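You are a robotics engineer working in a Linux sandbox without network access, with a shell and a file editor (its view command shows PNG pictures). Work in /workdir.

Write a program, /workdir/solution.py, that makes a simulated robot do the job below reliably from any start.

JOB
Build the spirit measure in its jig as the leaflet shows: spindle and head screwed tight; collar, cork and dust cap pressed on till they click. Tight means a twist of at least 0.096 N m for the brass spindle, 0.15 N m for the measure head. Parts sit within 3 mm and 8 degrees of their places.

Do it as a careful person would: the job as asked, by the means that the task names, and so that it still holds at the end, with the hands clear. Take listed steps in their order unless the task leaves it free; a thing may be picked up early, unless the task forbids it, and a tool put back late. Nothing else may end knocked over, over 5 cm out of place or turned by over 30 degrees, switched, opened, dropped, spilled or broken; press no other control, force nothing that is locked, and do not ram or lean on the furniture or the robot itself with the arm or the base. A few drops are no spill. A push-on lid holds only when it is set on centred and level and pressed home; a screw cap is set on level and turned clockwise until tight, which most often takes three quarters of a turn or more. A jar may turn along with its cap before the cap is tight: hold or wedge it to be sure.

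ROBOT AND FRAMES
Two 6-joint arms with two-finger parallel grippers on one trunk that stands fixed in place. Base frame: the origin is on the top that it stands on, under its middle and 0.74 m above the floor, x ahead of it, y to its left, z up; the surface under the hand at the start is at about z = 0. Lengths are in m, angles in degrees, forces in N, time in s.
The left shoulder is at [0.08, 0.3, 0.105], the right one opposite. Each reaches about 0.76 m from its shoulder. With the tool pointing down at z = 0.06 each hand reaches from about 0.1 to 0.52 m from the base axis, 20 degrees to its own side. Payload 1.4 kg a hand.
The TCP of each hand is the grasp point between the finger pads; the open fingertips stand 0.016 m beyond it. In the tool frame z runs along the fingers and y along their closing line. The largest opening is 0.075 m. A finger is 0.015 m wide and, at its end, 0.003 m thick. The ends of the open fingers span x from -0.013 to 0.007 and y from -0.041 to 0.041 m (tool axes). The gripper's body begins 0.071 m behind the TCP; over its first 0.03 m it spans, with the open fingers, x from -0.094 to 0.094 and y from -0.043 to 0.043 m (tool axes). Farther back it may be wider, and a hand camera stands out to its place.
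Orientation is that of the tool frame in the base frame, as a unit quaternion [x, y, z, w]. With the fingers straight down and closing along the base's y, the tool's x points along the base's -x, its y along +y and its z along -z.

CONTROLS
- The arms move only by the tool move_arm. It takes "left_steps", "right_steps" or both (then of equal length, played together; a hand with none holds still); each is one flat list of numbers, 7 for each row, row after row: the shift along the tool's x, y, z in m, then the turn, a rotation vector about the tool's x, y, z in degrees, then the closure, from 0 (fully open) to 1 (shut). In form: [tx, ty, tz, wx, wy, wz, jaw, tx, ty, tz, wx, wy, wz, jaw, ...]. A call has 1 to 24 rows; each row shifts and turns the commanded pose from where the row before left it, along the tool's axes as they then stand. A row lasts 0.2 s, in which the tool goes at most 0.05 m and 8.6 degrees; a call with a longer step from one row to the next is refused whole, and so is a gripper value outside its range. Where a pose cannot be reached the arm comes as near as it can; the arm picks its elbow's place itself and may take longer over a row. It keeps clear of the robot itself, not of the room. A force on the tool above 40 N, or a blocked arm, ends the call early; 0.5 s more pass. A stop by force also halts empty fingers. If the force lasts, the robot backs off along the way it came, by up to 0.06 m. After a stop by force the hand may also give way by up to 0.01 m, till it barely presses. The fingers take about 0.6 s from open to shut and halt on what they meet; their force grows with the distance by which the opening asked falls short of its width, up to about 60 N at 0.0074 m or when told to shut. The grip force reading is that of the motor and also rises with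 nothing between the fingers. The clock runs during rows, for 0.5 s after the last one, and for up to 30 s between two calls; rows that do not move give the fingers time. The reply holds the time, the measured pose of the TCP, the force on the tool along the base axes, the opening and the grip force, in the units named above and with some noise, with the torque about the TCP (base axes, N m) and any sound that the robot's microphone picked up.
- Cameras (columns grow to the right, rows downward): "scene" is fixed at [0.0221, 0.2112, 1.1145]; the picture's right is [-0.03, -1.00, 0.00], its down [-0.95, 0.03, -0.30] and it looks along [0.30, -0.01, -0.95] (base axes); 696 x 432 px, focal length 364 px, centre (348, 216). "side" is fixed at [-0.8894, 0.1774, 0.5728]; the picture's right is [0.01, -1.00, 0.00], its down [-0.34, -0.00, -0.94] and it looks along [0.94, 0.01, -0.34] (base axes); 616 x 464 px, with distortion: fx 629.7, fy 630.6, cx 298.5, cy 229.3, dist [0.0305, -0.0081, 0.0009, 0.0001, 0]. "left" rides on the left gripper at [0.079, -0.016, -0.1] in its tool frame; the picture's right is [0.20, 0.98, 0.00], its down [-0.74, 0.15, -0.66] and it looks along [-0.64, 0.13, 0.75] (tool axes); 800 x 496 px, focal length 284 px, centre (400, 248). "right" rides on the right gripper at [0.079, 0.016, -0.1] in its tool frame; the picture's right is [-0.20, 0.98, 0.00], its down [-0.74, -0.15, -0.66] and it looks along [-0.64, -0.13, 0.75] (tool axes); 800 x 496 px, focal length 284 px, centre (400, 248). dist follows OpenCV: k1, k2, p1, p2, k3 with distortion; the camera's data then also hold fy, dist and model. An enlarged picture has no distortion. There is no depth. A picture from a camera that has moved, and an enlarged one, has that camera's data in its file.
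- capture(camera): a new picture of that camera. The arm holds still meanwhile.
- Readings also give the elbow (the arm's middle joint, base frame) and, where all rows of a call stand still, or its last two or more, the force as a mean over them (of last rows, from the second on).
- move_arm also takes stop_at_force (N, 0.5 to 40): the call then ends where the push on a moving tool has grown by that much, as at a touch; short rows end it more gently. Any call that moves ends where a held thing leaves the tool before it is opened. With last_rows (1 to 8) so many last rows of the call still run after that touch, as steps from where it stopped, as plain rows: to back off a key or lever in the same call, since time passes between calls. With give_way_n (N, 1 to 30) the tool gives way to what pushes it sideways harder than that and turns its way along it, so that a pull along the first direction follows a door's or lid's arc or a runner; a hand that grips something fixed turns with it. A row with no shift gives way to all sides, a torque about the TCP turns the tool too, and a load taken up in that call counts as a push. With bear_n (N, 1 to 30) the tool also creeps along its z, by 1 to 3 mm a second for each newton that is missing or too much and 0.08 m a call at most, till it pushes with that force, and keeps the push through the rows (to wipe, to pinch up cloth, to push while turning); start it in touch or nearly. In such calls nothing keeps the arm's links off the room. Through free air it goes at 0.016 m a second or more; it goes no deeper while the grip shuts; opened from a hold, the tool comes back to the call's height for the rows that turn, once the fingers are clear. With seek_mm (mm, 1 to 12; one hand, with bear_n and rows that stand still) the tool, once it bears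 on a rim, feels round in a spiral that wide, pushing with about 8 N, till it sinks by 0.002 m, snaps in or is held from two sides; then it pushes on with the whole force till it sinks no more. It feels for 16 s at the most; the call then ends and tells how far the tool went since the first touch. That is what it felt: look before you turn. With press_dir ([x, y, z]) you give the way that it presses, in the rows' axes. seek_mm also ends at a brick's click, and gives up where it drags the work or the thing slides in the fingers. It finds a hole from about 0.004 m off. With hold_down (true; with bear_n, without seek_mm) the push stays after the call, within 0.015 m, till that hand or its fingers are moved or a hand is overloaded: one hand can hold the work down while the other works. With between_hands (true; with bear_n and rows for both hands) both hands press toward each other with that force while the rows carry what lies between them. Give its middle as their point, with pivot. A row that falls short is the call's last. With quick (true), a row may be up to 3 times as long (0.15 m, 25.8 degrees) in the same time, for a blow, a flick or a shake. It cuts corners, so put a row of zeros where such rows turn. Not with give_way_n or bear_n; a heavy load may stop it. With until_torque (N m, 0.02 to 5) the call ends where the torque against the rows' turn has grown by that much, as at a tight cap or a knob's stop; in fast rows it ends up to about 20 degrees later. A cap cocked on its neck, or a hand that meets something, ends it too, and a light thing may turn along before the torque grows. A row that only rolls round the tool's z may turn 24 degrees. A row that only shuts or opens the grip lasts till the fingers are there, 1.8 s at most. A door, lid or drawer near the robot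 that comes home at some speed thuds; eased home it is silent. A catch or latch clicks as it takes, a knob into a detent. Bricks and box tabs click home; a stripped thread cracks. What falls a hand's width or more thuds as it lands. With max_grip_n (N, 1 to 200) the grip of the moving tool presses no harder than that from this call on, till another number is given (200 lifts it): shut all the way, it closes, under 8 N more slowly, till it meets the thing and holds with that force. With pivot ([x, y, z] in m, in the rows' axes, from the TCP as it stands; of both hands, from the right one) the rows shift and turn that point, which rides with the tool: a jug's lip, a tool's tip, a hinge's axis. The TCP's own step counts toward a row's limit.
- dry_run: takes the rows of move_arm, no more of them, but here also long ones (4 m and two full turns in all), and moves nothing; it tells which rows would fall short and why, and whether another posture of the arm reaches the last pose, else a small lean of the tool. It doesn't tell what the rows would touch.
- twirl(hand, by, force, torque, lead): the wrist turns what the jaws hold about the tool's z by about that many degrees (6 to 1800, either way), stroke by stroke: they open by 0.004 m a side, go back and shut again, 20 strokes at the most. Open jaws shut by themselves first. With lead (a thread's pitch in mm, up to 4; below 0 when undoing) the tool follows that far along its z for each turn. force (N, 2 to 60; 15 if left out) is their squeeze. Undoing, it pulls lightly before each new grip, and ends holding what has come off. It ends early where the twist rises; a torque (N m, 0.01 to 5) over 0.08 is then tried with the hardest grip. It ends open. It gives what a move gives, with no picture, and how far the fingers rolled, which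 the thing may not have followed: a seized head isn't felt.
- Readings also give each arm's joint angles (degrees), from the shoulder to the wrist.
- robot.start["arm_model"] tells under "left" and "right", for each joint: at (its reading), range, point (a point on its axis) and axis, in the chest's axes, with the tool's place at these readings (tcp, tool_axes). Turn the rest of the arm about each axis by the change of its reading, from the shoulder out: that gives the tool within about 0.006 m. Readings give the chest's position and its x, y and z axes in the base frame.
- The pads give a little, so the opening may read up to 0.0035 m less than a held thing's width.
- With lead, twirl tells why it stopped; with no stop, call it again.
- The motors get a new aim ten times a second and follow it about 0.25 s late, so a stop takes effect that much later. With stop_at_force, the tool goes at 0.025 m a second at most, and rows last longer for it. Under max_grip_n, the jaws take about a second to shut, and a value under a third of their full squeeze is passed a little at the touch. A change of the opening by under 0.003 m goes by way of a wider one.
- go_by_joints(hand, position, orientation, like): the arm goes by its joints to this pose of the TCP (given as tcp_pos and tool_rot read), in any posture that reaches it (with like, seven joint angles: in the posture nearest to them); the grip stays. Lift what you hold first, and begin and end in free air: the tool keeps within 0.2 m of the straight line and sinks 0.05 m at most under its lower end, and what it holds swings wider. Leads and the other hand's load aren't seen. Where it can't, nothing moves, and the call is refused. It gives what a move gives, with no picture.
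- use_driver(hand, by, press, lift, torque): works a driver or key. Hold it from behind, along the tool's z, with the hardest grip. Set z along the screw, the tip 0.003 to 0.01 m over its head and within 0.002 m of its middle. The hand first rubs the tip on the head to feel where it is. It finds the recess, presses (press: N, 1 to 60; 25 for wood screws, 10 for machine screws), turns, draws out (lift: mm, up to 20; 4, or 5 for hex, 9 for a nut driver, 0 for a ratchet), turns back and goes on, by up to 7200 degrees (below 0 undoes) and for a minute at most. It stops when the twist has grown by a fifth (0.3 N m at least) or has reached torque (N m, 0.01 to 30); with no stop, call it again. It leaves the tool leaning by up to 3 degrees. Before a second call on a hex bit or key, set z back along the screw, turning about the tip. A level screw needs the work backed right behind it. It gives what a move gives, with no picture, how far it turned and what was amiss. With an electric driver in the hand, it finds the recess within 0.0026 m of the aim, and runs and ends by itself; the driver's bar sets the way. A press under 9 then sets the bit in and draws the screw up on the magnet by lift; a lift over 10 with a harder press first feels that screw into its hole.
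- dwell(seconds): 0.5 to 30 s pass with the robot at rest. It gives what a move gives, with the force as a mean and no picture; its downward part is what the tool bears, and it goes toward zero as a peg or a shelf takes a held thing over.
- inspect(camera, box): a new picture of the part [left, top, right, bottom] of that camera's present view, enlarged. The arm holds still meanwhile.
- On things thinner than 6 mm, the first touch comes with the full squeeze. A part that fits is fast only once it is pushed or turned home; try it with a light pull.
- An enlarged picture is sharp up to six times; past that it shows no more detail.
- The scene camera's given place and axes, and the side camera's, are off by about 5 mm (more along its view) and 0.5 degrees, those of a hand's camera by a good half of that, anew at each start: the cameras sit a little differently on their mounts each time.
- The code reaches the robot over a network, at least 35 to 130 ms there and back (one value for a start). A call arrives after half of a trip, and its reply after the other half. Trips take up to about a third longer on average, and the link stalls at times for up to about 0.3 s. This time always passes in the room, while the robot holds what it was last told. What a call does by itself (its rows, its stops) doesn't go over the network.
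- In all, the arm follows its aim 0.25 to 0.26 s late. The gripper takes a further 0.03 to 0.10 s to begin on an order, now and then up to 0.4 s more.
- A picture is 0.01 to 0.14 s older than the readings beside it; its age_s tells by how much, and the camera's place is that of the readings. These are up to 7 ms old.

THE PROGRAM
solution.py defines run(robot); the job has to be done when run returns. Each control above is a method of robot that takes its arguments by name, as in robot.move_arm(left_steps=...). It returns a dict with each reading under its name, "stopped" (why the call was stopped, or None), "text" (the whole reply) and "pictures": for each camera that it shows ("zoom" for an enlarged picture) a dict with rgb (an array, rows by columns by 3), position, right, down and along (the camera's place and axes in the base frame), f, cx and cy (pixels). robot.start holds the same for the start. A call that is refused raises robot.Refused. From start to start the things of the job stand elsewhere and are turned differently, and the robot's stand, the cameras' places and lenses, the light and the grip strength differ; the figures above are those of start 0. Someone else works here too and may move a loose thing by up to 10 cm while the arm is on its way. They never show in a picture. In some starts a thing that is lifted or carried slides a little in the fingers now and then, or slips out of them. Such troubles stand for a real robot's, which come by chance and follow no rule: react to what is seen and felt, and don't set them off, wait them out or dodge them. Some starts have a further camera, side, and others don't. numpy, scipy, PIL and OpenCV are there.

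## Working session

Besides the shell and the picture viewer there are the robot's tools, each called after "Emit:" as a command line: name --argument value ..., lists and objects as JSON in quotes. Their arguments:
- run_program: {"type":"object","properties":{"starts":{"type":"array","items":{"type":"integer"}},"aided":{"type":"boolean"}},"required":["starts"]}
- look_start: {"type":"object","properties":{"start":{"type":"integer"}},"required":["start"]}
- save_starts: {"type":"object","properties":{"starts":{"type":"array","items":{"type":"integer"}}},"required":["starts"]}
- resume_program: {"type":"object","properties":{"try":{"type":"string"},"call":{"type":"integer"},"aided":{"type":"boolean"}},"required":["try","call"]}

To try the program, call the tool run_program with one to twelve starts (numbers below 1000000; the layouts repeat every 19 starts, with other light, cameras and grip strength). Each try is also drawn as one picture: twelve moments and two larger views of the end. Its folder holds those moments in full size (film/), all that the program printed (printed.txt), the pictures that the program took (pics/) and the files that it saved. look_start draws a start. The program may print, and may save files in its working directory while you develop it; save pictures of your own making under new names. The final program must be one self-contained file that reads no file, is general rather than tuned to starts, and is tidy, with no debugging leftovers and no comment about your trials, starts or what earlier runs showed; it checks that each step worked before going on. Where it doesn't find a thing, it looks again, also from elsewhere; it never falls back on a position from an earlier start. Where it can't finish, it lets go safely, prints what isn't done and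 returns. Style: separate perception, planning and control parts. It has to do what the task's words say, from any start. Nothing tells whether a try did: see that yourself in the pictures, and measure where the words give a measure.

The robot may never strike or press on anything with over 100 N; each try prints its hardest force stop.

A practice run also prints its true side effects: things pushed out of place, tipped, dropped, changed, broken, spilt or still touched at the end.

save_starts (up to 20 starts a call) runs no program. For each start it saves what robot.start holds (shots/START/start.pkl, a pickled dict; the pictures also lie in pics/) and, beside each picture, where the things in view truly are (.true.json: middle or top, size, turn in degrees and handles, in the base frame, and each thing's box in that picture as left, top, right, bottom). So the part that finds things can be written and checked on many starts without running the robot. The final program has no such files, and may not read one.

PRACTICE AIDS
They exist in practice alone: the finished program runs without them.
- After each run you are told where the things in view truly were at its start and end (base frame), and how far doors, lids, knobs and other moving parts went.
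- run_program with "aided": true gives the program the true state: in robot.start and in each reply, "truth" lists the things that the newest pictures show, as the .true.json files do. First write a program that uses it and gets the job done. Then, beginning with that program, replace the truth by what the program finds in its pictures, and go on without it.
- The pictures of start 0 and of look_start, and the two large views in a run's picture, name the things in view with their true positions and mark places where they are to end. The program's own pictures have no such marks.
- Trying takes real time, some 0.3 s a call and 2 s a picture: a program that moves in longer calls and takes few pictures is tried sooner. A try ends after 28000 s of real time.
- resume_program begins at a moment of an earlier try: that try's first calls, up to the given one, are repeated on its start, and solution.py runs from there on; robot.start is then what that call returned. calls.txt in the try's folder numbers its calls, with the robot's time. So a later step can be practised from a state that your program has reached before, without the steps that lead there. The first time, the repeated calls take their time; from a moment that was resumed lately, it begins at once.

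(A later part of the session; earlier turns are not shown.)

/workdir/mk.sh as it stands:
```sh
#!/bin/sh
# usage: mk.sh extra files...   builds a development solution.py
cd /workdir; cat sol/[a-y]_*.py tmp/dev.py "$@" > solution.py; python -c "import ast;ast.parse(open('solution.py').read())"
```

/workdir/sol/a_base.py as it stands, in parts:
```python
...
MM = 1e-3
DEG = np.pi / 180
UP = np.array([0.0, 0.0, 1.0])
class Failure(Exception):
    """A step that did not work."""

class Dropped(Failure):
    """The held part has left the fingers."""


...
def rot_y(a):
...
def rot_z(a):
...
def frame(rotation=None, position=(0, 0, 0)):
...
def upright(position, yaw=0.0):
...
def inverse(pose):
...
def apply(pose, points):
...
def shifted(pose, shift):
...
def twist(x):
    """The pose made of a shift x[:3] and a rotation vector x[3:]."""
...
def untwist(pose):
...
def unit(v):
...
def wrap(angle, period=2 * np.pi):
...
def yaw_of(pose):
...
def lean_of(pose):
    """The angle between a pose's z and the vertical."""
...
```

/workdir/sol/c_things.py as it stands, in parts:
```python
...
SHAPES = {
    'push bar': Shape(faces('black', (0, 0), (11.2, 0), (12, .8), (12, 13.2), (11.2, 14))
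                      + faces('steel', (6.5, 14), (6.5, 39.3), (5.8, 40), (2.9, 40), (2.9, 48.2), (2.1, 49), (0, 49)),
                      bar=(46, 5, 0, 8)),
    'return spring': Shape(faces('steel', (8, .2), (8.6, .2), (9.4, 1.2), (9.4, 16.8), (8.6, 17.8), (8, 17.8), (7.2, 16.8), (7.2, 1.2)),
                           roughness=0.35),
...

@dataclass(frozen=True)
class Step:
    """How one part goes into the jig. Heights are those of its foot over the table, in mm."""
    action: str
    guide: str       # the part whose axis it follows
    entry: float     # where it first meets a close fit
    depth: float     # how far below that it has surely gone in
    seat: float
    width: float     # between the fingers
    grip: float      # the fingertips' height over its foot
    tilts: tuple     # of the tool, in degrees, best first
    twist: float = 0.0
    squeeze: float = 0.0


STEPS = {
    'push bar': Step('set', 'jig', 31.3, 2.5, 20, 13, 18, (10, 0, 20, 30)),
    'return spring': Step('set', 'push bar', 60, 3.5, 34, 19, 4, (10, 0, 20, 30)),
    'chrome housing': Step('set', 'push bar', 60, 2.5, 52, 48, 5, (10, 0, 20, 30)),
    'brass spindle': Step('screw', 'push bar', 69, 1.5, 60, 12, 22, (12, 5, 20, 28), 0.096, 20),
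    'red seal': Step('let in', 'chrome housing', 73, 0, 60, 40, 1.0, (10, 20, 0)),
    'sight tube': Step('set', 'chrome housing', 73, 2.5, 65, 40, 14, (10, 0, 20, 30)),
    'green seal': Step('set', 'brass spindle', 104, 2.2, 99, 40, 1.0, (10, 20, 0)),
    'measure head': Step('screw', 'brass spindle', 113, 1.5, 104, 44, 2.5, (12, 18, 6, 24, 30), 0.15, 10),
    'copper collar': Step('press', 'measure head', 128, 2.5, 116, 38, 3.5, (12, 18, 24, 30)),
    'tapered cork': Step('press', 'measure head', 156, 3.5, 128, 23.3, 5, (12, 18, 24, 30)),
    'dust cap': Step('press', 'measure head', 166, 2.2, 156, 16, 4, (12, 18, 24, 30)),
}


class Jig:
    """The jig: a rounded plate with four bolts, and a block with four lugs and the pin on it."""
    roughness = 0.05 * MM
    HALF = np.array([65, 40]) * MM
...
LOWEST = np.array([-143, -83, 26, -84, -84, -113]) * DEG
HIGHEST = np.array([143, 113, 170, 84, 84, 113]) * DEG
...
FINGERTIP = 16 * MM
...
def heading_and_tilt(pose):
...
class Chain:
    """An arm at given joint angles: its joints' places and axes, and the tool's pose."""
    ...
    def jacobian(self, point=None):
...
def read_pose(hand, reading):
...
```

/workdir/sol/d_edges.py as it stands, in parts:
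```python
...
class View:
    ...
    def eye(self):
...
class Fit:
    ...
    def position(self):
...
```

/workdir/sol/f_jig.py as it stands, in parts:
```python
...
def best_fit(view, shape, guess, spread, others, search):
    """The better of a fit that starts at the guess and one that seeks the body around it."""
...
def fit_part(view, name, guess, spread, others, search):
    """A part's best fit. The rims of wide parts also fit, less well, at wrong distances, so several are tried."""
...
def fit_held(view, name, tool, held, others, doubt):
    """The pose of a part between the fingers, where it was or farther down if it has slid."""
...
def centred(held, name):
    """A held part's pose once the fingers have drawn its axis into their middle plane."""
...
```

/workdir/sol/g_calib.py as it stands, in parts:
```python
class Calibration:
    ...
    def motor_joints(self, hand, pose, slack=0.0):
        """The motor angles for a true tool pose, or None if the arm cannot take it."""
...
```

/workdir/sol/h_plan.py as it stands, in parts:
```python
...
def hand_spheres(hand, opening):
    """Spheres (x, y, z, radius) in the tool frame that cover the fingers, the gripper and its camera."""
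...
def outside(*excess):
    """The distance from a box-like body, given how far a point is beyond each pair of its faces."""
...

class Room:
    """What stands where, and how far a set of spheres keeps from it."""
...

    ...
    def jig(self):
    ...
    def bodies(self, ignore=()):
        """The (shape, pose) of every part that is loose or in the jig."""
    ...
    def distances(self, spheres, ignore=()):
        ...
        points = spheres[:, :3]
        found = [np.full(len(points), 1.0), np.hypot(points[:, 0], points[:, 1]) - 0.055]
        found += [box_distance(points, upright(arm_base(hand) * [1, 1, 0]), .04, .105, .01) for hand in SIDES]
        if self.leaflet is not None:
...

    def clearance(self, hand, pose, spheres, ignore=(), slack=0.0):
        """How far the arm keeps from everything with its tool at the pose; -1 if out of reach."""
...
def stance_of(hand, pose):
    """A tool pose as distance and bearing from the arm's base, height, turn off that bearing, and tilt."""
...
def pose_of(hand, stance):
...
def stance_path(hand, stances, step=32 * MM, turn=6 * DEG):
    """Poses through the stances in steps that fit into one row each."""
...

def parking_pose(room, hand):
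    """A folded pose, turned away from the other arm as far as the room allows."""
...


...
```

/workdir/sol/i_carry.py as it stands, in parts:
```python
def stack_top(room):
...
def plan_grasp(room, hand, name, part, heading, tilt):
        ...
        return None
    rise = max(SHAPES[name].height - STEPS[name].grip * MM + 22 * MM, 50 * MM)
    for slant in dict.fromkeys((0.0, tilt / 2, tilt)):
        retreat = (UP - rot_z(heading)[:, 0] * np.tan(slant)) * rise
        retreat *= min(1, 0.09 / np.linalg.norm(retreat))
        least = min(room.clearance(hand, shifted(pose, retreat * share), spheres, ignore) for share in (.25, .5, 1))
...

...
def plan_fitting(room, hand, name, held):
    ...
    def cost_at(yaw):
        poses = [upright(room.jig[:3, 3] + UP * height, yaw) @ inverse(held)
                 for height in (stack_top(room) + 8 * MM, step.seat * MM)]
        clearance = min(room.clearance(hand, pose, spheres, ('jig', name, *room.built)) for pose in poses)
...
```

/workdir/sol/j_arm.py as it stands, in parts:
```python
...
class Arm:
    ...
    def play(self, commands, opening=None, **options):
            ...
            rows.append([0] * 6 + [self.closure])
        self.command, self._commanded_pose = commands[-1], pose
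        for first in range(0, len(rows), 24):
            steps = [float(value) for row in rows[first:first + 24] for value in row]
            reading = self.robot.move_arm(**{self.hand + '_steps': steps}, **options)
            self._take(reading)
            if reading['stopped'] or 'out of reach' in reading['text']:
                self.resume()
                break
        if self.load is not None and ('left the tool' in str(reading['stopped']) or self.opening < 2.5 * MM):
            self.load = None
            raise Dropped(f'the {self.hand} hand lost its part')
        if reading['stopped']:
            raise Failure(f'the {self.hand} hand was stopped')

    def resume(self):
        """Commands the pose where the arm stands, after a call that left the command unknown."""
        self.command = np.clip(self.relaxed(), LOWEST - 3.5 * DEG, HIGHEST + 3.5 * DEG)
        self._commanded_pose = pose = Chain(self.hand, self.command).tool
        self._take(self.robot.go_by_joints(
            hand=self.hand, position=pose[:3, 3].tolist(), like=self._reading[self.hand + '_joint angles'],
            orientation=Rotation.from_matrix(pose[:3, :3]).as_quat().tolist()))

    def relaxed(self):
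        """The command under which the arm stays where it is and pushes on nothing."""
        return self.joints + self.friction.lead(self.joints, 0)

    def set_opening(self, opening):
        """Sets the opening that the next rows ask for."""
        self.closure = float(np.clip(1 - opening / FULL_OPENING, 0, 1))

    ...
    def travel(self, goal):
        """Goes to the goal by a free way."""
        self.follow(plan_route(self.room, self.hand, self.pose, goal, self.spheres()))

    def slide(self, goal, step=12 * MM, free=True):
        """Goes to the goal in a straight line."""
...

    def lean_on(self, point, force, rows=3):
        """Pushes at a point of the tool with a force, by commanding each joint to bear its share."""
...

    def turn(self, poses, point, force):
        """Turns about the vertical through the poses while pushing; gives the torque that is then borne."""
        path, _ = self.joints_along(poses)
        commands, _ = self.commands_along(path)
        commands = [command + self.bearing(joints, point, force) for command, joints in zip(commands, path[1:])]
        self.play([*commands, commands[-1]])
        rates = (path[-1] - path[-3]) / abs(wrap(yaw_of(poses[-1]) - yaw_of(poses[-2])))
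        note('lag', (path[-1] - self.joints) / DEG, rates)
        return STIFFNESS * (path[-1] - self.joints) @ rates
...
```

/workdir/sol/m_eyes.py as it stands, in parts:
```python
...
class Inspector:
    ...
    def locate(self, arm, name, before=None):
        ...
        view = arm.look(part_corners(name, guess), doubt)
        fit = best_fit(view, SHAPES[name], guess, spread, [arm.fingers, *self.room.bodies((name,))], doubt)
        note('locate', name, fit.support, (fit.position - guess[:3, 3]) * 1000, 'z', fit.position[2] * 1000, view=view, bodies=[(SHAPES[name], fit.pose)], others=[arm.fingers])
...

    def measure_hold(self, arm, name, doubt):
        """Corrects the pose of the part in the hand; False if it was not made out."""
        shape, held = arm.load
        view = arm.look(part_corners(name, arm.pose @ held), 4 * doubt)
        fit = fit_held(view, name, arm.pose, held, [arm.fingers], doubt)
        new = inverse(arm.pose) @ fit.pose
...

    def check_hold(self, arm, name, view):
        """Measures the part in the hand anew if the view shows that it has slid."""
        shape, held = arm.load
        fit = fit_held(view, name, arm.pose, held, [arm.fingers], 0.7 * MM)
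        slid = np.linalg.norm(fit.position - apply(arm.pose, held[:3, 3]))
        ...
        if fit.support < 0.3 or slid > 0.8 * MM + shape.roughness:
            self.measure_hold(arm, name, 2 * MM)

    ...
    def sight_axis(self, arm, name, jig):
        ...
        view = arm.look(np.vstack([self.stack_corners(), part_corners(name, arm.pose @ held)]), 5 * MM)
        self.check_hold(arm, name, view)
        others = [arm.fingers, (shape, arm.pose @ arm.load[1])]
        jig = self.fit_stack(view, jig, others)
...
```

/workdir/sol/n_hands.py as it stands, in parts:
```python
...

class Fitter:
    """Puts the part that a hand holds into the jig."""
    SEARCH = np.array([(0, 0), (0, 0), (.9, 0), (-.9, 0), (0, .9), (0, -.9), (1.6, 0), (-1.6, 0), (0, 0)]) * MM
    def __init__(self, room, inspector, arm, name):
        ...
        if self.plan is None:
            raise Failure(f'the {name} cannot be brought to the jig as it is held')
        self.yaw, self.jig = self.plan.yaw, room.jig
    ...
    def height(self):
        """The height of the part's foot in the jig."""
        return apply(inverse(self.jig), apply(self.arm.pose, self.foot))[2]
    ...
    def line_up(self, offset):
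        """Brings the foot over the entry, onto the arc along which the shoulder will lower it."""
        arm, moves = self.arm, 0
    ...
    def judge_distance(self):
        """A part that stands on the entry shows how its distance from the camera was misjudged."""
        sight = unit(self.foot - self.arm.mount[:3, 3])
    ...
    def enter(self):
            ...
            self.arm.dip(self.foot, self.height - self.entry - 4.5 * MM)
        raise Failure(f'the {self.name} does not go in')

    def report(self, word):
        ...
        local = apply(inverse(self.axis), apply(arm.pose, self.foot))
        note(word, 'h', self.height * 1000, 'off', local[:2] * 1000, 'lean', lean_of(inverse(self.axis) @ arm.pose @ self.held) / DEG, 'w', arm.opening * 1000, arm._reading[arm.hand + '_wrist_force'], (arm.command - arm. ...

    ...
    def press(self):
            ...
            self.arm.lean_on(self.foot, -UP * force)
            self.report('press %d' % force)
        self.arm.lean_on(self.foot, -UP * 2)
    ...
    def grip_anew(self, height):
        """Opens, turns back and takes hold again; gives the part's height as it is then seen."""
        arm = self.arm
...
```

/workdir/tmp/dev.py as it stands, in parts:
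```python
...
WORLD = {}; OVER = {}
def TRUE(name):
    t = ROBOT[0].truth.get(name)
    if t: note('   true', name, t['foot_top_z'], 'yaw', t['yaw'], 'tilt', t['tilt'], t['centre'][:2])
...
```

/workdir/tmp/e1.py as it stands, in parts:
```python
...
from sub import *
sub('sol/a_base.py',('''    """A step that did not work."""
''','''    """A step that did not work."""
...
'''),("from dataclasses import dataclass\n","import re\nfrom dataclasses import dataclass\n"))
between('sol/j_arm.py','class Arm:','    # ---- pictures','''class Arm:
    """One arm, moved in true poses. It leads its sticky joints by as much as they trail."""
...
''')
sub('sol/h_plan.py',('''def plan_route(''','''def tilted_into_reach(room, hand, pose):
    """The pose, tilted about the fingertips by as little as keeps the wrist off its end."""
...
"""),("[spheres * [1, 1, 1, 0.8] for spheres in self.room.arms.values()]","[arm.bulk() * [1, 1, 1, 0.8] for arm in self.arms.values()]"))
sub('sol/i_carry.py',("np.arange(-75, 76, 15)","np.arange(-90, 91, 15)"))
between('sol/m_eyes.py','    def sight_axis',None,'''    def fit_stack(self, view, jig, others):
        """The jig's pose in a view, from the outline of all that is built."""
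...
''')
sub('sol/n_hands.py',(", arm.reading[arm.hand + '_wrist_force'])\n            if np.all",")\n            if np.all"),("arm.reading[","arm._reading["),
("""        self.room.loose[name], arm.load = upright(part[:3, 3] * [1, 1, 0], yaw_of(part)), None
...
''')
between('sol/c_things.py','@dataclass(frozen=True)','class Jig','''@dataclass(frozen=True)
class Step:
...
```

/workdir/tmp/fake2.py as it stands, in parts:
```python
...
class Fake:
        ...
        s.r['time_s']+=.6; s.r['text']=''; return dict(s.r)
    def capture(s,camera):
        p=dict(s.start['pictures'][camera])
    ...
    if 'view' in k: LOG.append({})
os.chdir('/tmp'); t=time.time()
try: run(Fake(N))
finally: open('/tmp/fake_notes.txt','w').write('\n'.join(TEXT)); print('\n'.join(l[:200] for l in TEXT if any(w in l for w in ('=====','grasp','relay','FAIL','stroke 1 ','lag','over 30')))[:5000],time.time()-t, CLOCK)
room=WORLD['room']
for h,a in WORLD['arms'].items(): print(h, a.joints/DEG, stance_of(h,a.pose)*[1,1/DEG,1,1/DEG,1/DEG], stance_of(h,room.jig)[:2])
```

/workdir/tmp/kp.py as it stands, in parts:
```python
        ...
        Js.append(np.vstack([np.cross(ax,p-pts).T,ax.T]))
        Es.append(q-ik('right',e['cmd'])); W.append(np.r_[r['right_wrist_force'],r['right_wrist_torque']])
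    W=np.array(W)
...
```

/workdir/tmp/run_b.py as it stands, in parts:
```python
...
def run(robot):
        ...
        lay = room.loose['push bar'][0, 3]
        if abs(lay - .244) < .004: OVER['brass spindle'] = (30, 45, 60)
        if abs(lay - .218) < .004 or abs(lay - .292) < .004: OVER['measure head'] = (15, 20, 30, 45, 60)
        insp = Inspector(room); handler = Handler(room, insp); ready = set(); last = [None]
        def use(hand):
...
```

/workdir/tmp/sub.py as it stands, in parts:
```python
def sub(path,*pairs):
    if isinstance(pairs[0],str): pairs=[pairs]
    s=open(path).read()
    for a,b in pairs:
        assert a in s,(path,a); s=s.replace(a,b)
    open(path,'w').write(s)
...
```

```bash
cd /workdir; python - <<'E'
s=open('tmp/sub.py').read()
s=s.replace("    if isinstance(pairs[0],str): pairs=[pairs]\n","    if isinstance(pairs[0],str): pairs=[pairs]\n    elif isinstance(pairs[0],list): pairs=pairs[0]\n").replace("        assert a in s,(path,a); s=s.replace(a,b)","        if a not in s: print('!!! NOT FOUND in',path,repr(a[:90]))\n        s=s.replace(a,b)")
open('tmp/sub.py','w').write(s)
E
cat > tmp/edit.py <<'E'
exec(open('tmp/sub.py').read())
sub('sol/h_plan.py',[('''        found = [np.full(len(points), 1.0), np.hypot(points[:, 0], points[:, 1]) - 0.055]
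''','''        found = [outside(np.hypot(points[:, 0], points[:, 1]) - 0.05, points[:, 2] - 0.11), mast_distance(points)]
'''),
('''class Room:''','''def mast_distance(points):
    """The distance from the pole that leans backward on the robot's trunk."""
    along, points = rot_y(-25 * DEG)[:, 2], points - UP * 0.1
    return np.linalg.norm(points - np.outer(np.maximum(points @ along, 0), along), axis=1) - 0.025


class Room:''')])
sub('sol/i_carry.py',[('''    rise = max(SHAPES[name].height - STEPS[name].grip * MM + 22 * MM, 50 * MM)
''','''    rise = max(SHAPES[name].height - STEPS[name].grip * MM + 18 * MM, 68 * MM - part[2, 3])
'''),('min(1, 0.09 / np','min(1, 0.1 / np')])
between('sol/c_things.py','@dataclass(frozen=True)','class Jig','''@dataclass(frozen=True)
class Step:
    """How one part goes into the jig. Heights are those of its foot over the table, in mm."""
    action: str
    guide: str            # the part whose axis it follows
    entry: float          # where it first meets a close fit
    depth: float          # how far below that it has surely gone in
    seat: float
    width: float          # between the fingers
    grip: float           # the fingertips' height over its foot
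    tilts: tuple          # of the tool, in degrees, best first
    turns: float = 0.0    # from the start of its thread to its seat
    twist: float = 0.0    # that makes it tight, in N m
    squeeze: float = 0.0  # for screwing it in or pressing it on, in N


STEPS = {
    'push bar': Step('set', 'jig', 31.3, 5, 20, 13, 18, (10, 0, 20)),
    'return spring': Step('set', 'push bar', 60, 5, 34, 19, 4, (10, 0, 20)),
    'chrome housing': Step('set', 'push bar', 60, 4.5, 52, 48, 5, (10, 0, 20)),
    'brass spindle': Step('screw', 'push bar', 69, 1.5, 60, 12, 22, (12, 5, 20), 6, 0.096, 60),
    'red seal': Step('let in', 'chrome housing', 73, 0, 60, 40, 1.0, (10, 20, 0)),
    'sight tube': Step('set', 'chrome housing', 73, 4.5, 65, 40, 14, (10, 0, 20)),
    'green seal': Step('set', 'brass spindle', 104, 2.8, 99, 40, 1.0, (10, 20, 0)),
    'measure head': Step('screw', 'brass spindle', 113, 2.8, 104, 44, 3.5, (12, 18, 6, 24, 30), 3, 0.15, 40),
    'copper collar': Step('press', 'measure head', 128, 5, 116, 38, 3.5, (12, 18, 24, 30), squeeze=38),
    'tapered cork': Step('press', 'measure head', 156, 5, 128, 23.3, 5, (12, 18, 24, 30), squeeze=38),
    'dust cap': Step('press', 'measure head', 166, 4.5, 156, 16, 4, (12, 18, 24, 30), squeeze=38),
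}
PITCH = 1 * MM


''')
between('sol/j_arm.py','        self.command, self._commanded_pose = commands[-1], pose','    def relaxed','''        self.command, self._commanded_pose = commands[-1], pose
        for first in range(0, len(rows), 24):
            steps = [float(value) for row in rows[first:first + 24] for value in row]
            reading = self.robot.move_arm(**{self.hand + '_steps': steps}, **options)
            self._take(reading)
            DATA.append(('call', CLOCK[0], self.hand, self.command, self.joints, reading[self.hand + '_wrist_force'], reading[self.hand + '_wrist_torque'], self.opening))
            if reading['stopped'] or 'out of reach' in reading['text']:
                self._commanded_pose = read_pose(self.hand, reading)
                self.relax()
                break
        if self.load is not None and ('left the tool' in str(reading['stopped']) or self.opening < 2.5 * MM):
            self.load = None
            raise Dropped(f'the {self.hand} hand lost its part')
        if reading['stopped']:
            raise Stopped(f'the {self.hand} hand was stopped')

    def relax(self):
        """Commands the pose where the arm stands. Rows add up with small errors, which this also clears."""
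        command = np.clip(self.relaxed(), LOWEST - 3.5 * DEG, HIGHEST + 3.5 * DEG)
        pose = Chain(self.hand, command).tool
        try:
            self._take(self.robot.go_by_joints(
                hand=self.hand, position=pose[:3, 3].tolist(), like=self._reading[self.hand + '_joint angles'],
                orientation=Rotation.from_matrix(pose[:3, :3]).as_quat().tolist()))
            self.command, self._commanded_pose = command, pose
        except self.robot.Refused as e:
            note('REFUSED', e)

''')
sub('sol/a_base.py','class Dropped','''class Stopped(Failure):
    """The robot has ended a move early."""


class Dropped''')
sub('sol/j_arm.py',[('''        self.follow(plan_route(self.room, self.hand, self.pose, goal, self.spheres()))
''','''        self.follow(plan_route(self.room, self.hand, self.pose, goal, self.spheres()))
        self.relax()
'''),
('''    def lean_on(''','''    def before_dip(self, pose, point, depth):
        """The pose from which a dip of that depth leads to the given one."""
        chain = self.chain
        angle, pivot = depth / chain.jacobian(apply(pose, point))[2, 1], frame(None, chain.points[1])
        return pivot @ twist(np.r_[0, 0, 0, chain.axes[1] * angle]) @ inverse(pivot) @ pose

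    def wiggle(self):
        """Eases the wrist's friction to each side in turn, so that a bevel can guide what is lowered onto it."""
        ease = 0.9 * (self.friction.lead(self.joints, 1) - self.friction.lead(self.joints, 0))
        middle = self.command + np.eye(6)[1] * 0.5 * DEG
        ways = [(0, 0, 0, pitch, yaw, 0) for pitch, yaw in ((1, 1), (1, -1), (-1, -1), (-1, 1))]
        self.play([*(middle + ease * np.repeat(ways, 2, 0)), self.command])

    def lean_on('''),
('''    def turn(self, poses, point, force):
        """Turns about the vertical through the poses while pushing; gives the torque that is then borne."""
        path, _ = self.joints_along(poses)
        commands, _ = self.commands_along(path)
        commands = [command + self.bearing(joints, point, force) for command, joints in zip(commands, path[1:])]
        self.play([*commands, commands[-1]])
        rates = (path[-1] - path[-3]) / abs(wrap(yaw_of(poses[-1]) - yaw_of(poses[-2])))
''','''    def turn(self, poses, point, force, **options):
        """Turns about the vertical from the first pose through the others while pushing.

        Gives the torque about the turn's axis that the joints then bear beyond their friction.
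        """
        path = np.delete(self.joints_along(poses)[0], [0, -2], 0)
        commands, _ = self.commands_along(path)
        commands = [command + self.bearing(joints, point, force) for command, joints in zip(commands, path[1:])]
        self.play([*commands, commands[-1]], **options)
        rates = (path[-1] - path[-2]) / abs(wrap(yaw_of(poses[-1]) - yaw_of(poses[-2])))
''')])
sub('sol/m_eyes.py',[("fit = best_fit(view, SHAPES[name], guess, spread, [arm.fingers, *self.room.bodies((name,))], doubt)","fit = fit_part(view, name, guess, spread, [arm.fingers, *self.room.bodies((name,))], doubt)"),
("    def measure_hold(self, arm, name, doubt):","    def measure_hold(self, arm, name, doubt, others=()):"),
("fit = fit_held(view, name, arm.pose, held, [arm.fingers], doubt)","fit = fit_held(view, name, arm.pose, held, [arm.fingers, *others], doubt)"),
("view = arm.look(part_corners(name, arm.pose @ held), 4 * doubt)","corners = part_corners(name, arm.pose @ held)\n        view = arm.look([corners, corners - UP * 10 * MM], 4 * doubt)"),
("    def check_hold(self, arm, name, view):","    def check_hold(self, arm, name, view, others=()):"),
("fit = fit_held(view, name, arm.pose, held, [arm.fingers], 0.7 * MM)","fit = fit_held(view, name, arm.pose, held, [arm.fingers, *others], 0.7 * MM)"),
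("            self.measure_hold(arm, name, 2 * MM)","            self.measure_hold(arm, name, (2 if fit.support < 0.4 else 1) * MM, others)"),
("        self.check_hold(arm, name, view)\n","        self.check_hold(arm, name, view, [(self.stack(), jig)])\n"),
])
sub('sol/i_carry.py',"stack_top(room) + 8 * MM","stack_top(room) + 14 * MM")
sub('tmp/dev.py',[("def TRUE(name):\n","def TRUE(name, fresh=False):\n    if fresh: ROBOT[0].capture(camera='scene')\n")])
sub('tmp/run_b.py',[("""        if abs(lay - .244) < .004: OVER['brass spindle'] = (30, 45, 60)
        if abs(lay - .218) < .004 or abs(lay - .292) < .004: OVER['measure head'] = (15, 20, 30, 45, 60)
""","""        k = int(round(abs(robot.start['pictures']['scene']['position'][0]) * 1e4))
        if k % 2: OVER['use'] = dict(until_torque=0.06)
        if k % 3 == 0: OVER['brass spindle'] = .25; OVER['measure head'] = .38
        note('OVER', OVER)
""")])
sub('tmp/fake2.py',"    def capture(s,camera):","""    def go_by_joints(s,hand,position,orientation,like):
        s.p[hand]=frame(Rotation.from_quat(orientation).as_matrix(),position); s.upd(hand); s.r['time_s']+=.8; s.r['text']=''; return dict(s.r)
    def capture(s,camera):""")
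s=open('sol/n_hands.py').read(); open('sol/n_hands.py','w').write(s[:s.index('class Fitter:')].rstrip()+'\n')
E
python tmp/edit.py
cat > sol/o_fitter.py <<'E'


class Fitter:
    """Puts the part that a hand holds into the jig."""
    SEARCH = np.array([(0, 0), (0, 0), (1.1, 0), (-1.1, 0), (0, .9), (0, -.9), (2, 0), (-2, 0), (0, 0)]) * MM

    def __init__(self, room, inspector, arm, name):
        self.room, self.inspector, self.arm, self.name, self.step = room, inspector, arm, name, STEPS[name]
        self.entry, self.seat = self.step.entry * MM, self.step.seat * MM
        self.plan = plan_fitting(room, arm.hand, name, arm.load[1])
        if self.plan is None:
            raise Failure(f'the {name} cannot be brought to the jig as it is held')
        self.yaw, self.jig = self.plan.yaw, room.jig
        self.axis = room.jig @ room.built.get(self.step.guide, np.eye(4))
        self.held = arm.load[1]
        self.turned = 0.0

    @property
    def foot(self):
        return self.held[:3, 3]

    @property
    def height(self):
        """The height of the part's foot in the jig."""
        return apply(inverse(self.jig), apply(self.arm.pose, self.foot))[2]

    @property
    def off_axis(self):
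        return np.linalg.norm(apply(inverse(self.axis) @ self.arm.pose, self.foot)[:2])

    def on_axis(self, height, turn=0.0):
        """The tool's pose with the part's foot on the axis at that height in the jig, turned clockwise."""
        base = apply(inverse(self.jig), self.axis[:3, 3])[2]
        return self.axis @ upright(UP * (height - base), self.yaw - turn - yaw_of(self.axis)) @ inverse(self.held)

    def hold(self, held):
        self.held, self.arm.load = held, (SHAPES[self.name], held)

    def look(self):
        self.jig, self.axis = self.inspector.sight_axis(self.arm, self.name, self.jig)
        self.held = self.arm.load[1]
        if SHAPES[self.name].bar is not None:
            self.yaw += wrap(yaw_of(self.jig) - self.yaw, np.pi)

    def bring(self):
        arm, top = self.arm, stack_top(self.room)
        arm.travel(self.on_axis(top + 14 * MM))
        self.look()
        if top > self.entry + 2 * MM:
            if self.height > top + 9 * MM:
                arm.slide(self.on_axis(top + 6 * MM), 5 * MM)
            for _ in range(3):
                if self.off_axis < 1.2 * MM:
                    break
                arm.nudge(arm.correction(self.on_axis(self.height), self.foot))
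        arm.slide(self.on_axis(self.entry + 4.5 * MM), 8 * MM)

    def line_up(self, offset):
        """Brings the foot over the entry, onto the arc along which the shoulder will lower it."""
        arm, moves = self.arm, 0
        self.look()
        for attempt in range(10):
            gap = np.clip(self.height - self.entry, 2.3 * MM, 5.5 * MM)
            goal = arm.before_dip(shifted(self.on_axis(self.entry - 0.5 * MM), offset), self.foot, gap + 0.5 * MM)
            miss = apply(goal - arm.pose, self.foot)
            turn = np.linalg.norm(untwist(goal @ inverse(arm.pose))[3:])
            note('line', miss * 1000, turn / DEG, 'over', (self.height - self.entry) * 1000)
            if np.linalg.norm(miss) < (0.5 + 0.04 * attempt) * MM and turn < 1.8 * DEG:
                return
            if np.linalg.norm(miss) > 5 * MM or turn > 4 * DEG:
                arm.slide(goal, 5 * MM)
                moves += 4
            else:
                arm.nudge(arm.correction(goal, self.foot))
                moves += 1
            if moves >= 4:
                self.look()
                moves = 0

    def sink(self):
        """Lowers the part onto the entry and bears lightly on it; True if it has gone in."""
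        arm, inside = self.arm, self.entry - self.step.depth * MM
        if self.step.action == 'let in':
            arm.dip(self.foot, self.height - self.entry + 4.5 * MM)
            self.look()
            self.report('seen')
            return self.off_axis < 1.0 * MM
        arm.dip(self.foot, self.height - self.entry + 8 * MM)
        self.report('dip')
        if self.height > inside - 1 * MM:
            arm.wiggle()
            self.report('wiggle')
        if inside < self.height < self.entry - 3 * MM:
            arm.dip(self.foot, 4 * MM)
            self.report('dip')
        self.look()
        self.report('seen')
        return self.height < inside and self.off_axis < 3 * MM

    def judge_distance(self):
        """A part that stands on the entry shows how its distance from the camera was misjudged."""
        sight = unit(self.foot - self.arm.mount[:3, 3])
        farther = (self.entry - self.height) / (self.arm.pose[2, :3] @ sight)
        most = 6 * SHAPES[self.name].roughness
        note('farther', farther * 1000)
        self.hold(shifted(self.held, sight * np.clip(0.7 * farther, -most, most)))

    def enter(self):
        for ahead, across in self.SEARCH:
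            self.line_up(rot_z(heading_and_tilt(self.arm.pose)[0]) @ [ahead, across, 0])
            if self.sink():
                return
            if self.step.action != 'let in':
                self.judge_distance()
            self.arm.dip(self.foot, self.height - self.entry - 4.5 * MM)
        raise Failure(f'the {self.name} does not go in')

    def report(self, word):
        arm = self.arm
        local = apply(inverse(self.axis), apply(arm.pose, self.foot))
        note(word, 'h', self.height * 1000, 'off', local[:2] * 1000, 'lean', lean_of(inverse(self.axis) @ arm.pose @ self.held) / DEG, 'w', arm.opening * 1000, arm._reading[arm.hand + '_wrist_force'], arm._reading[arm.hand + '_wrist_torque'], (arm.command - arm.joints) / DEG)

    def lower(self, height):
        """Lets the part down along its guide till it rests."""
        arm = self.arm
        if self.height > height + 2 * MM:
            arm.slide(self.on_axis(height - 1 * MM), 4 * MM, free=False)
            self.report('lower')
        for _ in range(3):
            if self.height < height + 0.8 * MM:
                return
            before = self.height
            arm.dip(self.foot, self.height - height + 4 * MM)
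            arm.wiggle()
            self.report('lower')
            if before - self.height < 1 * MM:
                return

    @property
    def clicked(self):
        return [sound for sound in self.arm.sounds if sound in ('snap', 'pop')][-1:] == ['snap']

    def press(self):
        self.arm.shut(self.step.squeeze)
        for force in (4, 8, 12, 16, 20, 24):
            if self.clicked:
                break
            self.arm.lean_on(self.foot, -UP * force)
            self.report('press %d' % force)
        self.arm.lean_on(self.foot, -UP * 2)
        self.report('eased')

    def sweep(self, height, start, end, step=8 * DEG):
        """The poses of a turn about the axis, from one angle of the stroke to another."""
        count = max(2, int(np.ceil(abs(end - start) / step)))
        return [self.on_axis(height, turn) for turn in np.linspace(start, end, count + 1)]

    @property
    def stroke_angle(self):
        """How far the hand stands turned from the start of its stroke."""
        turn = heading_and_tilt(self.on_axis(0.0))[0] - heading_and_tilt(self.arm.pose)[0]
        return wrap(turn - self.plan.stroke / 2) + self.plan.stroke / 2

    def open_and_turn_back(self, height, angle):
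        arm = self.arm
        arm.open_to(self.step.width * MM + 14 * MM)
        self.held = inverse(grasp_pose(self.name, np.eye(4), *self.grasp))
        arm.follow(self.sweep(height, self.stroke_angle, angle)[1:])
        arm.relax()

    def grip_anew(self, height):
        """Opens, turns back and takes hold again; gives the part's height as it is then seen."""
        arm = self.arm
        self.open_and_turn_back(height, 0.0)
        self.jig, fit = self.inspector.measure_seat(arm, self.name, self.jig, upright(UP * height))
        self.axis, height, nominal = self.jig @ upright(fit.position), fit.position[2], self.held
        for _ in range(2):
            if np.linalg.norm(apply(self.on_axis(height) - arm.pose, self.foot)) > 2 * MM:
                arm.nudge(arm.correction(self.on_axis(height), self.foot))
        arm.shut(self.step.squeeze)
        self.hold(centred(inverse(arm.pose) @ self.on_axis(height) @ nominal, self.name))
        self.report('shut')
        return height

    def stroke(self, height):
        """Turns briskly while the seat is far, then in short steps; True once the twist shows that it is tight."""
        arm, push, wanted = self.arm, -UP * 1.5, 1.5 * self.step.twist
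        angle = self.stroke_angle
        free = min(self.step.turns * 2 * np.pi - self.turned - 90 * DEG, self.plan.stroke - angle)
        if free > 15 * DEG:
            self.report('stroke %.0f twist %.3f' % (self.turned / DEG, arm.turn(self.sweep(height, angle, angle + free), self.foot, push)))
            angle, self.turned = angle + free, self.turned + free
        strained, baseline = 0.0, np.median(self.idle[-5:] or [0])
        while angle < self.plan.stroke - 3 * DEG + (strained > 0) * 15 * DEG:
            more = (5 if strained else 10) * DEG
            try:
                torque = arm.turn(self.sweep(height, angle, angle + more, 4 * DEG), self.foot, push, **OVER.get('opt', {}))
            except Stopped:
                self.report('STOPPED'); TRUE(self.name, True); angle = self.stroke_angle; OVER['opt'] = {}
                continue
            angle, self.turned = angle + more, self.turned + more
            self.report('step %.0f twist %.3f base %.3f' % (self.turned / DEG, torque, baseline))
            if strained or torque - baseline > 0.05: TRUE(self.name, True)
            if torque - baseline > OVER.get(self.name, wanted) or strained > 22 * DEG:
                return True
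            if torque - baseline > 0.6 * self.step.twist:
                strained += more
            else:
                strained = 0.0
                self.idle.append(torque)
                baseline = np.median(self.idle[-5:])
        return False

    def screw(self):
        self.grasp, self.idle, height = heading_and_tilt(inverse(self.held)), [], self.height
        OVER['opt'] = dict(OVER.get('use', {}))
        self.arm.shut(self.step.squeeze)
        while not self.stroke(height):
            if self.turned > (self.step.turns + 2) * 2 * np.pi:
                raise Failure(f'the {self.name} does not get tight')
            height = self.grip_anew(height)
            TRUE(self.name)
        self.arm.relax()
        self.report('relaxed')
        straightest = stance_of(self.arm.hand, self.on_axis(height))[3]
        self.open_and_turn_back(height, np.clip(straightest, 0, self.plan.stroke))

    def let_go(self):
        arm, room = self.arm, self.room
        yaw = yaw_of(inverse(self.jig) @ arm.pose @ self.held)
        arm.open_to(wide_opening(self.name))
        top = max(stack_top(room), self.seat + SHAPES[self.name].height)
        arm.withdraw(UP * (top + 6 * MM - apply(arm.pose, UP * FINGERTIP)[2]))
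        _, fit = self.inspector.measure_seat(arm, self.name, self.jig, upright(UP * self.seat, yaw))
        room.built[self.name] = upright([*np.clip(fit.position[:2], -0.7 * MM, 0.7 * MM), self.seat], yaw_of(fit.pose))

    def run(self):
        self.arm.sounds.clear()
        self.bring()
        self.enter()
        CHECKPOINT(self.name + ' in', self)
        self.finish()

    def finish(self):
        if self.step.action == 'set':
            self.lower(self.seat)
        if self.step.action == 'press':
            self.lower(self.seat + 2 * MM)
            self.press()
        if self.step.action == 'screw':
            self.screw()
        self.let_go()
E
./mk.sh tmp/run_b.py; python tmp/fake2.py 1 | cut -c1-150 | grep -v lag | head -70; grep -c . /tmp/fake_notes.txt; tail -3 /tmp/fake_notes.txt
```

```text
FAILED the left hand has no free way
   90 ===== push bar
   90 grasp right 10.00 65.22
  124 ===== return spring
  124 grasp right 10.00 38.99
  147 ===== chrome housing
  153 relay left 0.00 [0.22 0.   0.  ]
  153 FAILURE chrome housing the left hand has no free way
  158 ===== chrome housing
  158 relay left 0.00 [0.22 0.   0.  ]
  158 FAILURE chrome housing the left hand has no free way
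  164 ===== chrome housing
  164 relay left 0.00 [0.22 0.   0.  ]
  164 FAILURE chrome housing the left hand has no free way 12.691083669662476 [163.99999999999926]
left [ 75.07  -6.36 108.87  76.82  -0.15  -0.15] [ 0.2  75.    0.13  0.    0.02] [ 0.59 -1.02]
right [-75.15  -6.42 108.91  77.     0.09   0.09] [  0.2  -75.     0.13  -0.     0.06] [0.32 0.3 ]
113
  164 checkpoint chrome housing call 165
  164 relay left 0.00 [0.22 0.   0.  ]
  164 FAILURE chrome housing the left hand has no free way
```

```bash
cd /workdir; cat > tmp/dbg.py <<'E'
src=open('tmp/fake2.py').read()
src=src.replace("os.chdir('/tmp')","""_pr=plan_route
def plan_route(room,hand,start,goal,spheres):
    try: return _pr(room,hand,start,goal,spheres)
    except Failure:
        a,b=stance_of(hand,start),stance_of(hand,goal); K=[1,1/DEG,1,1/DEG,1/DEG]
        print(hand,a*K,b*K,room.clearance(hand,start,spheres),room.clearance(hand,goal,spheres),room.calibration.motor_joints(hand,goal,9)/DEG)
        for h,d in ((.125,9),(.15,.3),(.21,9)):
            via=[raised(room,hand,s,hh,dd) for s,hh,dd in ((a,h,9),(a,h,d),(b,h,d),(b,h,9))]
            print([v*K for v in via]); print(np.array([room.clearance(hand,p,spheres,slack=.06) for p in stance_path(hand,[a,*via,b])])*1000)
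        t=time.time()
        for _ in range(100): room.clearance(hand,goal,spheres)
        print('ms',(time.time()-t)*10); raise SystemExit
os.chdir('/tmp')""")
exec(src)
E
python tmp/dbg.py 1 | cut -c1-700 | head -20
```

```text
left [ 0.2  75.    0.13  0.    0.03] [  0.41 -95.85   0.09  60.     0.  ] 0.04 0.021647929074605627 [-90.83  37.93  60.99  80.22   0.03 -54.98]
[array([ 0.2 , 75.  ,  0.13,  0.  ,  0.03]), array([ 0.2 , 75.  ,  0.13,  0.  ,  0.03]), array([  0.41, -95.85,   0.12,  60.  ,  10.  ]), array([  0.41, -95.85,   0.12,  60.  ,  10.  ])]
[ 36.23  25.44  15.77   7.26  -0.62  -7.07 -11.98 -15.27 -16.84 -16.62 -15.35 -14.84 -12.36  -7.89  -1.38   7.16  17.37  29.07  40.    36.51  18.65   2.36   0.    19.11  30.85  32.17  40.    40.    40.    40.    40.
  40.    40.    40.    40.    40.    31.75  23.55  23.17  27.39  21.65]
[array([ 0.2 , 75.  ,  0.15,  0.  ,  5.03]), array([ 0.2 , 75.  ,  0.15,  0.  ,  5.03]), array([  0.3 , -95.85,   0.15,  60.  ,   5.  ]), array([  0.41, -95.85,   0.15,  60.  ,  20.  ])]
[ 40.    40.    31.27  23.39  17.77  13.77  12.43  13.86  18.12  20.61  25.97  34.24  40.    40.    40.    40.    40.    40.    40.    40.    40.    40.    40.    40.    40.    40.    40.    30.05   9.64  -1.93 -28.06
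 -35.51  -9.06  17.61  20.41  23.74  27.63  21.65]
[array([ 0.2 , 75.  ,  0.21,  0.  , 20.03]), array([ 0.2 , 75.  ,  0.21,  0.  , 20.03]), array([  0.41, -95.85,   0.21,  60.  ,  40.  ]), array([  0.41, -95.85,   0.21,  60.  ,  40.  ])]
[40.   40.   40.   40.   40.   40.   40.   35.33 28.91 23.89 20.37 18.42 18.15 19.61 21.71 21.88 23.94 27.94 33.9  40.   40.   40.   40.   40.   40.   40.   40.   40.   40.   40.   40.   40.   40.   40.   40.   40.
 40.   40.   40.   25.35 11.66  5.69 -4.67 12.19 14.03 16.33 19.21 22.77 27.05 21.65]
ms 1.6741085052490234
   90 ===== push bar
   90 grasp right 10.00 65.22
  124 ===== return spring
  124 grasp right 10.00 38.99
  147 ===== chrome housing
  153 relay left 0.00 [0.22 0.   0.  ] 7.771752834320068 [152.7999999999996]
```

```bash
cd /workdir; cat > tmp/edit.py <<'E'
exec(open('tmp/sub.py').read())
between('sol/h_plan.py','def plan_route','def parking_pose','''class Route:
    """Finds a way through free air for a hand, as low and direct as is safe."""
    DETOURS = ((.1, 9), (.125, 9), (.15, 9), (.1, .3), (.18, 9), (.15, .3), (.21, 9), (.15, .22), (.24, 9), (.21, .3))

    def __init__(self, room, hand, start, goal, spheres):
        self.room, self.hand, self.spheres, self.goal = room, hand, spheres, goal
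        self.ends = [stance_of(hand, start), stance_of(hand, goal)]
        self.slack = (3.5 if room.calibration.motor_joints(hand, start) is not None else 7) * DEG
        self.tight = [(pose[:3, 3], max(room.clearance(hand, pose_of(hand, end), spheres, slack=np.pi), least))
                      for pose, end, least in zip((start, goal), self.ends, (-0.1, -0.03))]

    def is_free(self, stances, margin):
        """Near its ends a way need not keep more clear of things than the ends themselves do."""
        for pose in stance_path(self.hand, stances, 16 * MM, 3 * DEG):
            wanted = min(margin, *(least - 2 * MM + 15 * margin * np.linalg.norm(pose[:3, 3] - end)
                                   for end, least in self.tight))
            if self.room.clearance(self.hand, pose, self.spheres, slack=self.slack) < wanted:
                return False
        return True

    def detours(self):
        a, b = self.ends
        yield [a, b]
        for height, distance in self.DETOURS:
            via = ((a, 9), (a, distance), (b, distance), (b, 9))
            yield [a, *(raised(self.room, self.hand, stance, height, far) for stance, far in via), b]

    def roam(self, margin):
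        """Grows a tree of free legs from each end till the two meet."""
        random, trees, (a, b) = np.random.default_rng(0), [[[end]] for end in self.ends], self.ends
        for _ in range(150):
            stance = a + (b - a) * np.clip(random.uniform(-.6, 1.6), 0, 1) + random.normal(0, [.05, .15, .04, .4, .2])
            stance, met = raised(self.room, self.hand, stance, random.uniform(0.05, 0.25), 9), []
            for tree in trees:
                branch = min(tree, key=lambda way: np.linalg.norm((way[-1] - stance) * [1, .4, 1, .1, .1]))
                if self.is_free([branch[-1], stance], margin):
                    tree.append(branch + [stance])
                    met.append(tree[-1])
            if len(met) == 2:
                return met[0] + met[1][-2::-1]
        return None

    def poses(self):
        for margin in (20 * MM, 10 * MM, 2 * MM):
            way = next((way for way in self.detours() if self.is_free(way, margin)), None) or self.roam(margin)
            if way:
                return stance_path(self.hand, way) or [self.goal]
        raise Failure(f'the {self.hand} hand has no free way')


''')
sub('sol/j_arm.py','plan_route(self.room, self.hand, self.pose, goal, self.spheres())','Route(self.room, self.hand, self.pose, goal, self.spheres()).poses()')
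sub('tmp/fake2.py',"os.chdir('/tmp')","""_roam=Route.roam
def roam(self,m):
    t=time.time(); w=_roam(self,m); print('roam',m,w and len(w),'%.1f s'%(time.time()-t),CUR); return w
Route.roam=roam
os.chdir('/tmp')""")
sub('tmp/fake2.py',"('=====','grasp','relay','FAIL','stroke 1 ','lag','over 30')","('relay','FAIL')")
E
python tmp/edit.py; ./mk.sh tmp/run_b.py; python tmp/fake2.py 1 | cut -c1-150;  tail -3 /tmp/fake_notes.txt
```

```text
roam 0.02 8 0.7 s [None]
roam 0.02 4 0.2 s ['chrome housing']
FAILED the brass spindle does not get tight
  154 relay left 0.00 [0.22 0.   0.  ]
  574 FAILURE brass spindle the brass spindle does not get tight 11.557501077651978 [573.9999999999973]
left [ 75.15  -6.28 108.88  76.81   0.03   0.15] [ 0.2  75.    0.13 -0.   -0.06] [ 0.59 -1.02]
right [15.72 12.72 96.63 72.29 13.17 89.93] [  0.32  16.73   0.09 -90.72  13.04] [0.32 0.3 ]
  574 lag [ 0.05 -2.    0.84 -1.35 -1.2  -1.01] [-0.    0.03 -0.04  0.22  0.01  1.02]
  574 step 2880 twist -0.187 base -0.189 h 49.12 off [-2.35  4.67] lean 2.53 w 12.00 [-0.4, 0.7, 0.0] [0.04, 0.0, -0.03] [-0. -0.  0.  0.  0. -0.]
  574 FAILURE brass spindle the brass spindle does not get tight
```

```bash
cd /workdir; cat > tmp/edit.py <<'E'
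exec(open('tmp/sub.py').read())
sub('tmp/fake2.py',"os.chdir('/tmp')","""_screw=Fitter.screw; FIT=[None]
def screw(self): FIT[0]=self; return _screw(self)
Fitter.screw=screw
_turn=Arm.turn
def turn(self,*a,**k):
    _turn(self,*a,**k); f=FIT[0]; return max(0,f.turned-f.step.turns*2*np.pi)*1.2
Arm.turn=turn
_sink=Fitter.sink
def sink(self): _sink(self); return True
Fitter.sink=sink
os.chdir('/tmp')""")
sub('tmp/fake2.py',"open('/tmp/fake_notes.txt','w')","open('/tmp/fake_notes%d.txt'%N,'w')")
sub('tmp/fake2.py',"for h,a in WORLD['arms'].items(): print(h, a.joints/DEG, stance_of(h,a.pose)*[1,1/DEG,1,1/DEG,1/DEG], stance_of(h,room.jig)[:2])","print('done',N,len(room.built))")
E
python tmp/edit.py; seq 0 18 | OMP_NUM_THREADS=1 xargs -P2 -I{} sh -c 'python tmp/fake2.py {} > /tmp/f{}.txt 2>&1'; for i in $(seq 0 18); do cut -c1-130 /tmp/f$i.txt | tail -12; done
```

```text
  123 relay left 40.00 [ 0.36  0.32 -0.  ]
  180 relay left 50.00 [0.36 0.35 0.  ]
  516 relay left 40.00 [0.36 0.29 0.  ] 16.73144817352295 [824.4000000000382]
done 0 11
roam 0.02 8 0.7 s [None]
roam 0.02 4 0.2 s ['chrome housing']
  154 relay left 0.00 [0.22 0.   0.  ] 18.216652393341064 [774.6000000000296]
done 1 11
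  118 relay right 30.00 [ 0.3  -0.08  0.  ]
  454 relay right 30.00 [ 0.36 -0.29 -0.  ] 16.12571430206299 [784.6000000000321]
done 2 11
  164 relay left 0.00 [ 0.14 -0.01  0.  ]
  496 relay left 0.00 [ 0.14 -0.01  0.  ] 17.7737979888916 [813.6000000000369]
done 3 11
 14.02140188217163 [811.2000000000364]
done 4 11
roam 0.02 None 2.4 s ['tapered cork']
  119 relay left 0.00 [0.11 0.02 0.  ]
  688 relay left 40.00 [ 0.32 -0.07 -0.  ] 20.332859992980957 [822.6000000000387]
done 5 11
roam 0.02 4 0.1 s ['chrome housing']
 15.458821058273315 [758.400000000028]
done 6 11
 14.244990110397339 [758.6000000000278]
done 7 11
  498 relay left 0.00 [0.13 0.01 0.  ] 15.978655815124512 [817.2000000000372]
done 8 11
roam 0.02 10 2.0 s [None]
roam 0.02 9 1.7 s [None]
roam 0.02 4 0.1 s ['green seal']
roam 0.02 3 0.0 s ['green seal']
 20.38582491874695 [783.0000000000322]
done 9 11
  123 relay left 0.00 [ 0.11 -0.01  0.  ] 16.80003046989441 [785.800000000032]
done 10 11
  147 relay left 30.00 [ 0.34  0.43 -0.  ] 14.567878246307373 [756.8000000000277]
done 11 11
 14.55141019821167 [734.400000000023]
done 12 11
 14.212865829467773 [766.200000000029]
done 13 11
  172 relay left 50.00 [0.37 0.34 0.  ]
  489 relay left 40.00 [ 0.37  0.34 -0.  ] 14.948298215866089 [798.8000000000342]
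done 14 11
FAILED no hand can bring the measure head to the jig
  577 FAILURE measure head no hand can bring the measure head to the jig
  585 FAILURE measure head no hand can bring the measure head to the jig
  590 FAILURE measure head no hand can bring the measure head to the jig 9.767629623413086 [590.2000000000004]
done 15 7
 13.969104290008545 [735.0000000000233]
done 16 11
  124 relay left 30.00 [ 0.33  0.44 -0.  ]
  181 relay left 50.00 [0.36 0.32 0.  ] 15.466432571411133 [808.6000000000356]
done 17 11
 14.332269430160522 [745.6000000000258]
done 18 11
```

```bash
cd /workdir; cat > tmp/dbg.py <<'E'
src=open('tmp/fake2.py').read()
src=src.replace("os.chdir('/tmp')","""_pr=plan_relay
def plan_relay(room,name,hands):
    try: return _pr(room,name,hands)
    except Failure:
        part=room.loose[name]; print(part[:3,3], room.jig[:3,3], yaw_of(room.jig)/DEG, room.leaflet[:3,3], yaw_of(room.leaflet)/DEG, {n:p[:2,3] for n,p in room.loose.items()})
        for h in hands:
            print(h,stance_of(h,part)[:2],stance_of(h,room.jig)[:2])
            for t in (0,10,20,30,40,50,58,65): print(t,[(int(g.heading/DEG),round(g.cost,1)) for g in grasps(room,h,name,part,t*DEG)], [int(1000*room.clearance(h,grasp_pose(name,part,stance_of(h,part)[1]+k*DEG,t*DEG),hand_spheres(h,wide_opening(name)),(name,))) for k in range(-90,91,15)])
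            for t in STEPS[name].tilts: print('fit',t,plan_fitting(room,h,name,inverse(grasp_pose(name,np.eye(4),0,t*DEG))))
        raise SystemExit
os.chdir('/tmp')""")
exec(src)
E
python tmp/dbg.py 15 | cut -c1-400 | head -40
```

```text
[ 0.78 -0.16  0.  ] [0.44 0.02 0.  ] 1.5247879190705515e-15 [0.54 0.3  0.  ] -10.95 {'measure head': array([ 0.78, -0.16]), 'copper collar': array([ 0.67, -0.02]), 'tapered cork': array([0.34, 0.1 ]), 'dust cap': array([0.65, 0.11])}
left [ 0.85 -0.57] [ 0.47 -0.64]
0 [] [-1000, -1000, -1000, -1000, -1000, -1000, -1000, -1000, -1000, -1000, -1000, -1000, -1000]
10 [] [-1000, -1000, -1000, -1000, -1000, -1000, -1000, -1000, -1000, -1000, -1000, -1000, -1000]
20 [] [-1000, -1000, -1000, -1000, -1000, -1000, -1000, -1000, -1000, -1000, -1000, -1000, -1000]
30 [] [-1000, -1000, -1000, -1000, -1000, -1000, -1000, -1000, -1000, -1000, -1000, -1000, -1000]
40 [] [-1000, -1000, -1000, -1000, -1000, -1000, -1000, -1000, -1000, -1000, -1000, -1000, -1000]
50 [] [-1000, -1000, -1000, -1000, -1000, -1000, -1000, -1000, -1000, -1000, -1000, -1000, -1000]
58 [] [-1000, -1000, -1000, -1000, -1000, -1000, -1000, -1000, -1000, -1000, -1000, -1000, -1000]
65 [] [-1000, -1000, -1000, -1000, -1000, -1000, -1000, -1000, -1000, -1000, -1000, -1000, -1000]
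fit 12 None
fit 18 None
fit 6 None
fit 24 Fitting(yaw=np.float64(0.14499928365963932), stroke=np.float64(1.5707963267948966), cost=np.float64(0.7656413022797894))
fit 30 Fitting(yaw=np.float64(0.4067986714587887), stroke=np.float64(2.0943951023931953), cost=np.float64(0.474322065660586))
right [0.73 0.19] [0.49 0.69]
0 [] [-1000, -1000, -1000, -1000, -1000, -1000, -1000, -1000, -1000, -1000, -1000, -1000, -1000]
10 [] [-1000, -1000, -1000, -1000, -1000, -1000, -1000, -1000, -1000, -1000, -1000, -1000, -1000]
20 [] [-1000, -1000, -1000, -1000, -1000, -1000, -1000, -1000, -1000, -1000, -1000, -1000, -1000]
30 [] [-1000, -1000, -1000, -1000, -1000, -1000, -1000, -1000, -1000, -1000, -1000, -1000, -1000]
40 [] [-1000, -1000, -1000, -1000, -1000, -1000, -1000, -1000, -1000, -1000, -1000, -1000, -1000]
50 [] [-1000, -1000, -1000, -1000, -1000, -1000, -1000, -1000, -1000, -1000, -1000, -1000, -1000]
58 [] [-1000, -1000, -1000, -1000, -1000, -1000, -1000, -1000, -1000, -1000, -1000, -1000, -1000]
65 [] [-1000, -1000, -1000, -1000, -1000, -65, -65, -65, -1000, -1000, -1000, -1000, -1000]
fit 12 None
fit 18 None
fit 6 None
fit 24 Fitting(yaw=np.float64(1.2174263806335521), stroke=np.float64(1.0471975511965976), cost=np.float64(1.6537949172012338))
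fit 30 Fitting(yaw=np.float64(1.4792257684327015), stroke=np.float64(1.5707963267948966), cost=np.float64(0.7071006358659513))
 9.328846454620361 [577.1999999999986]
```

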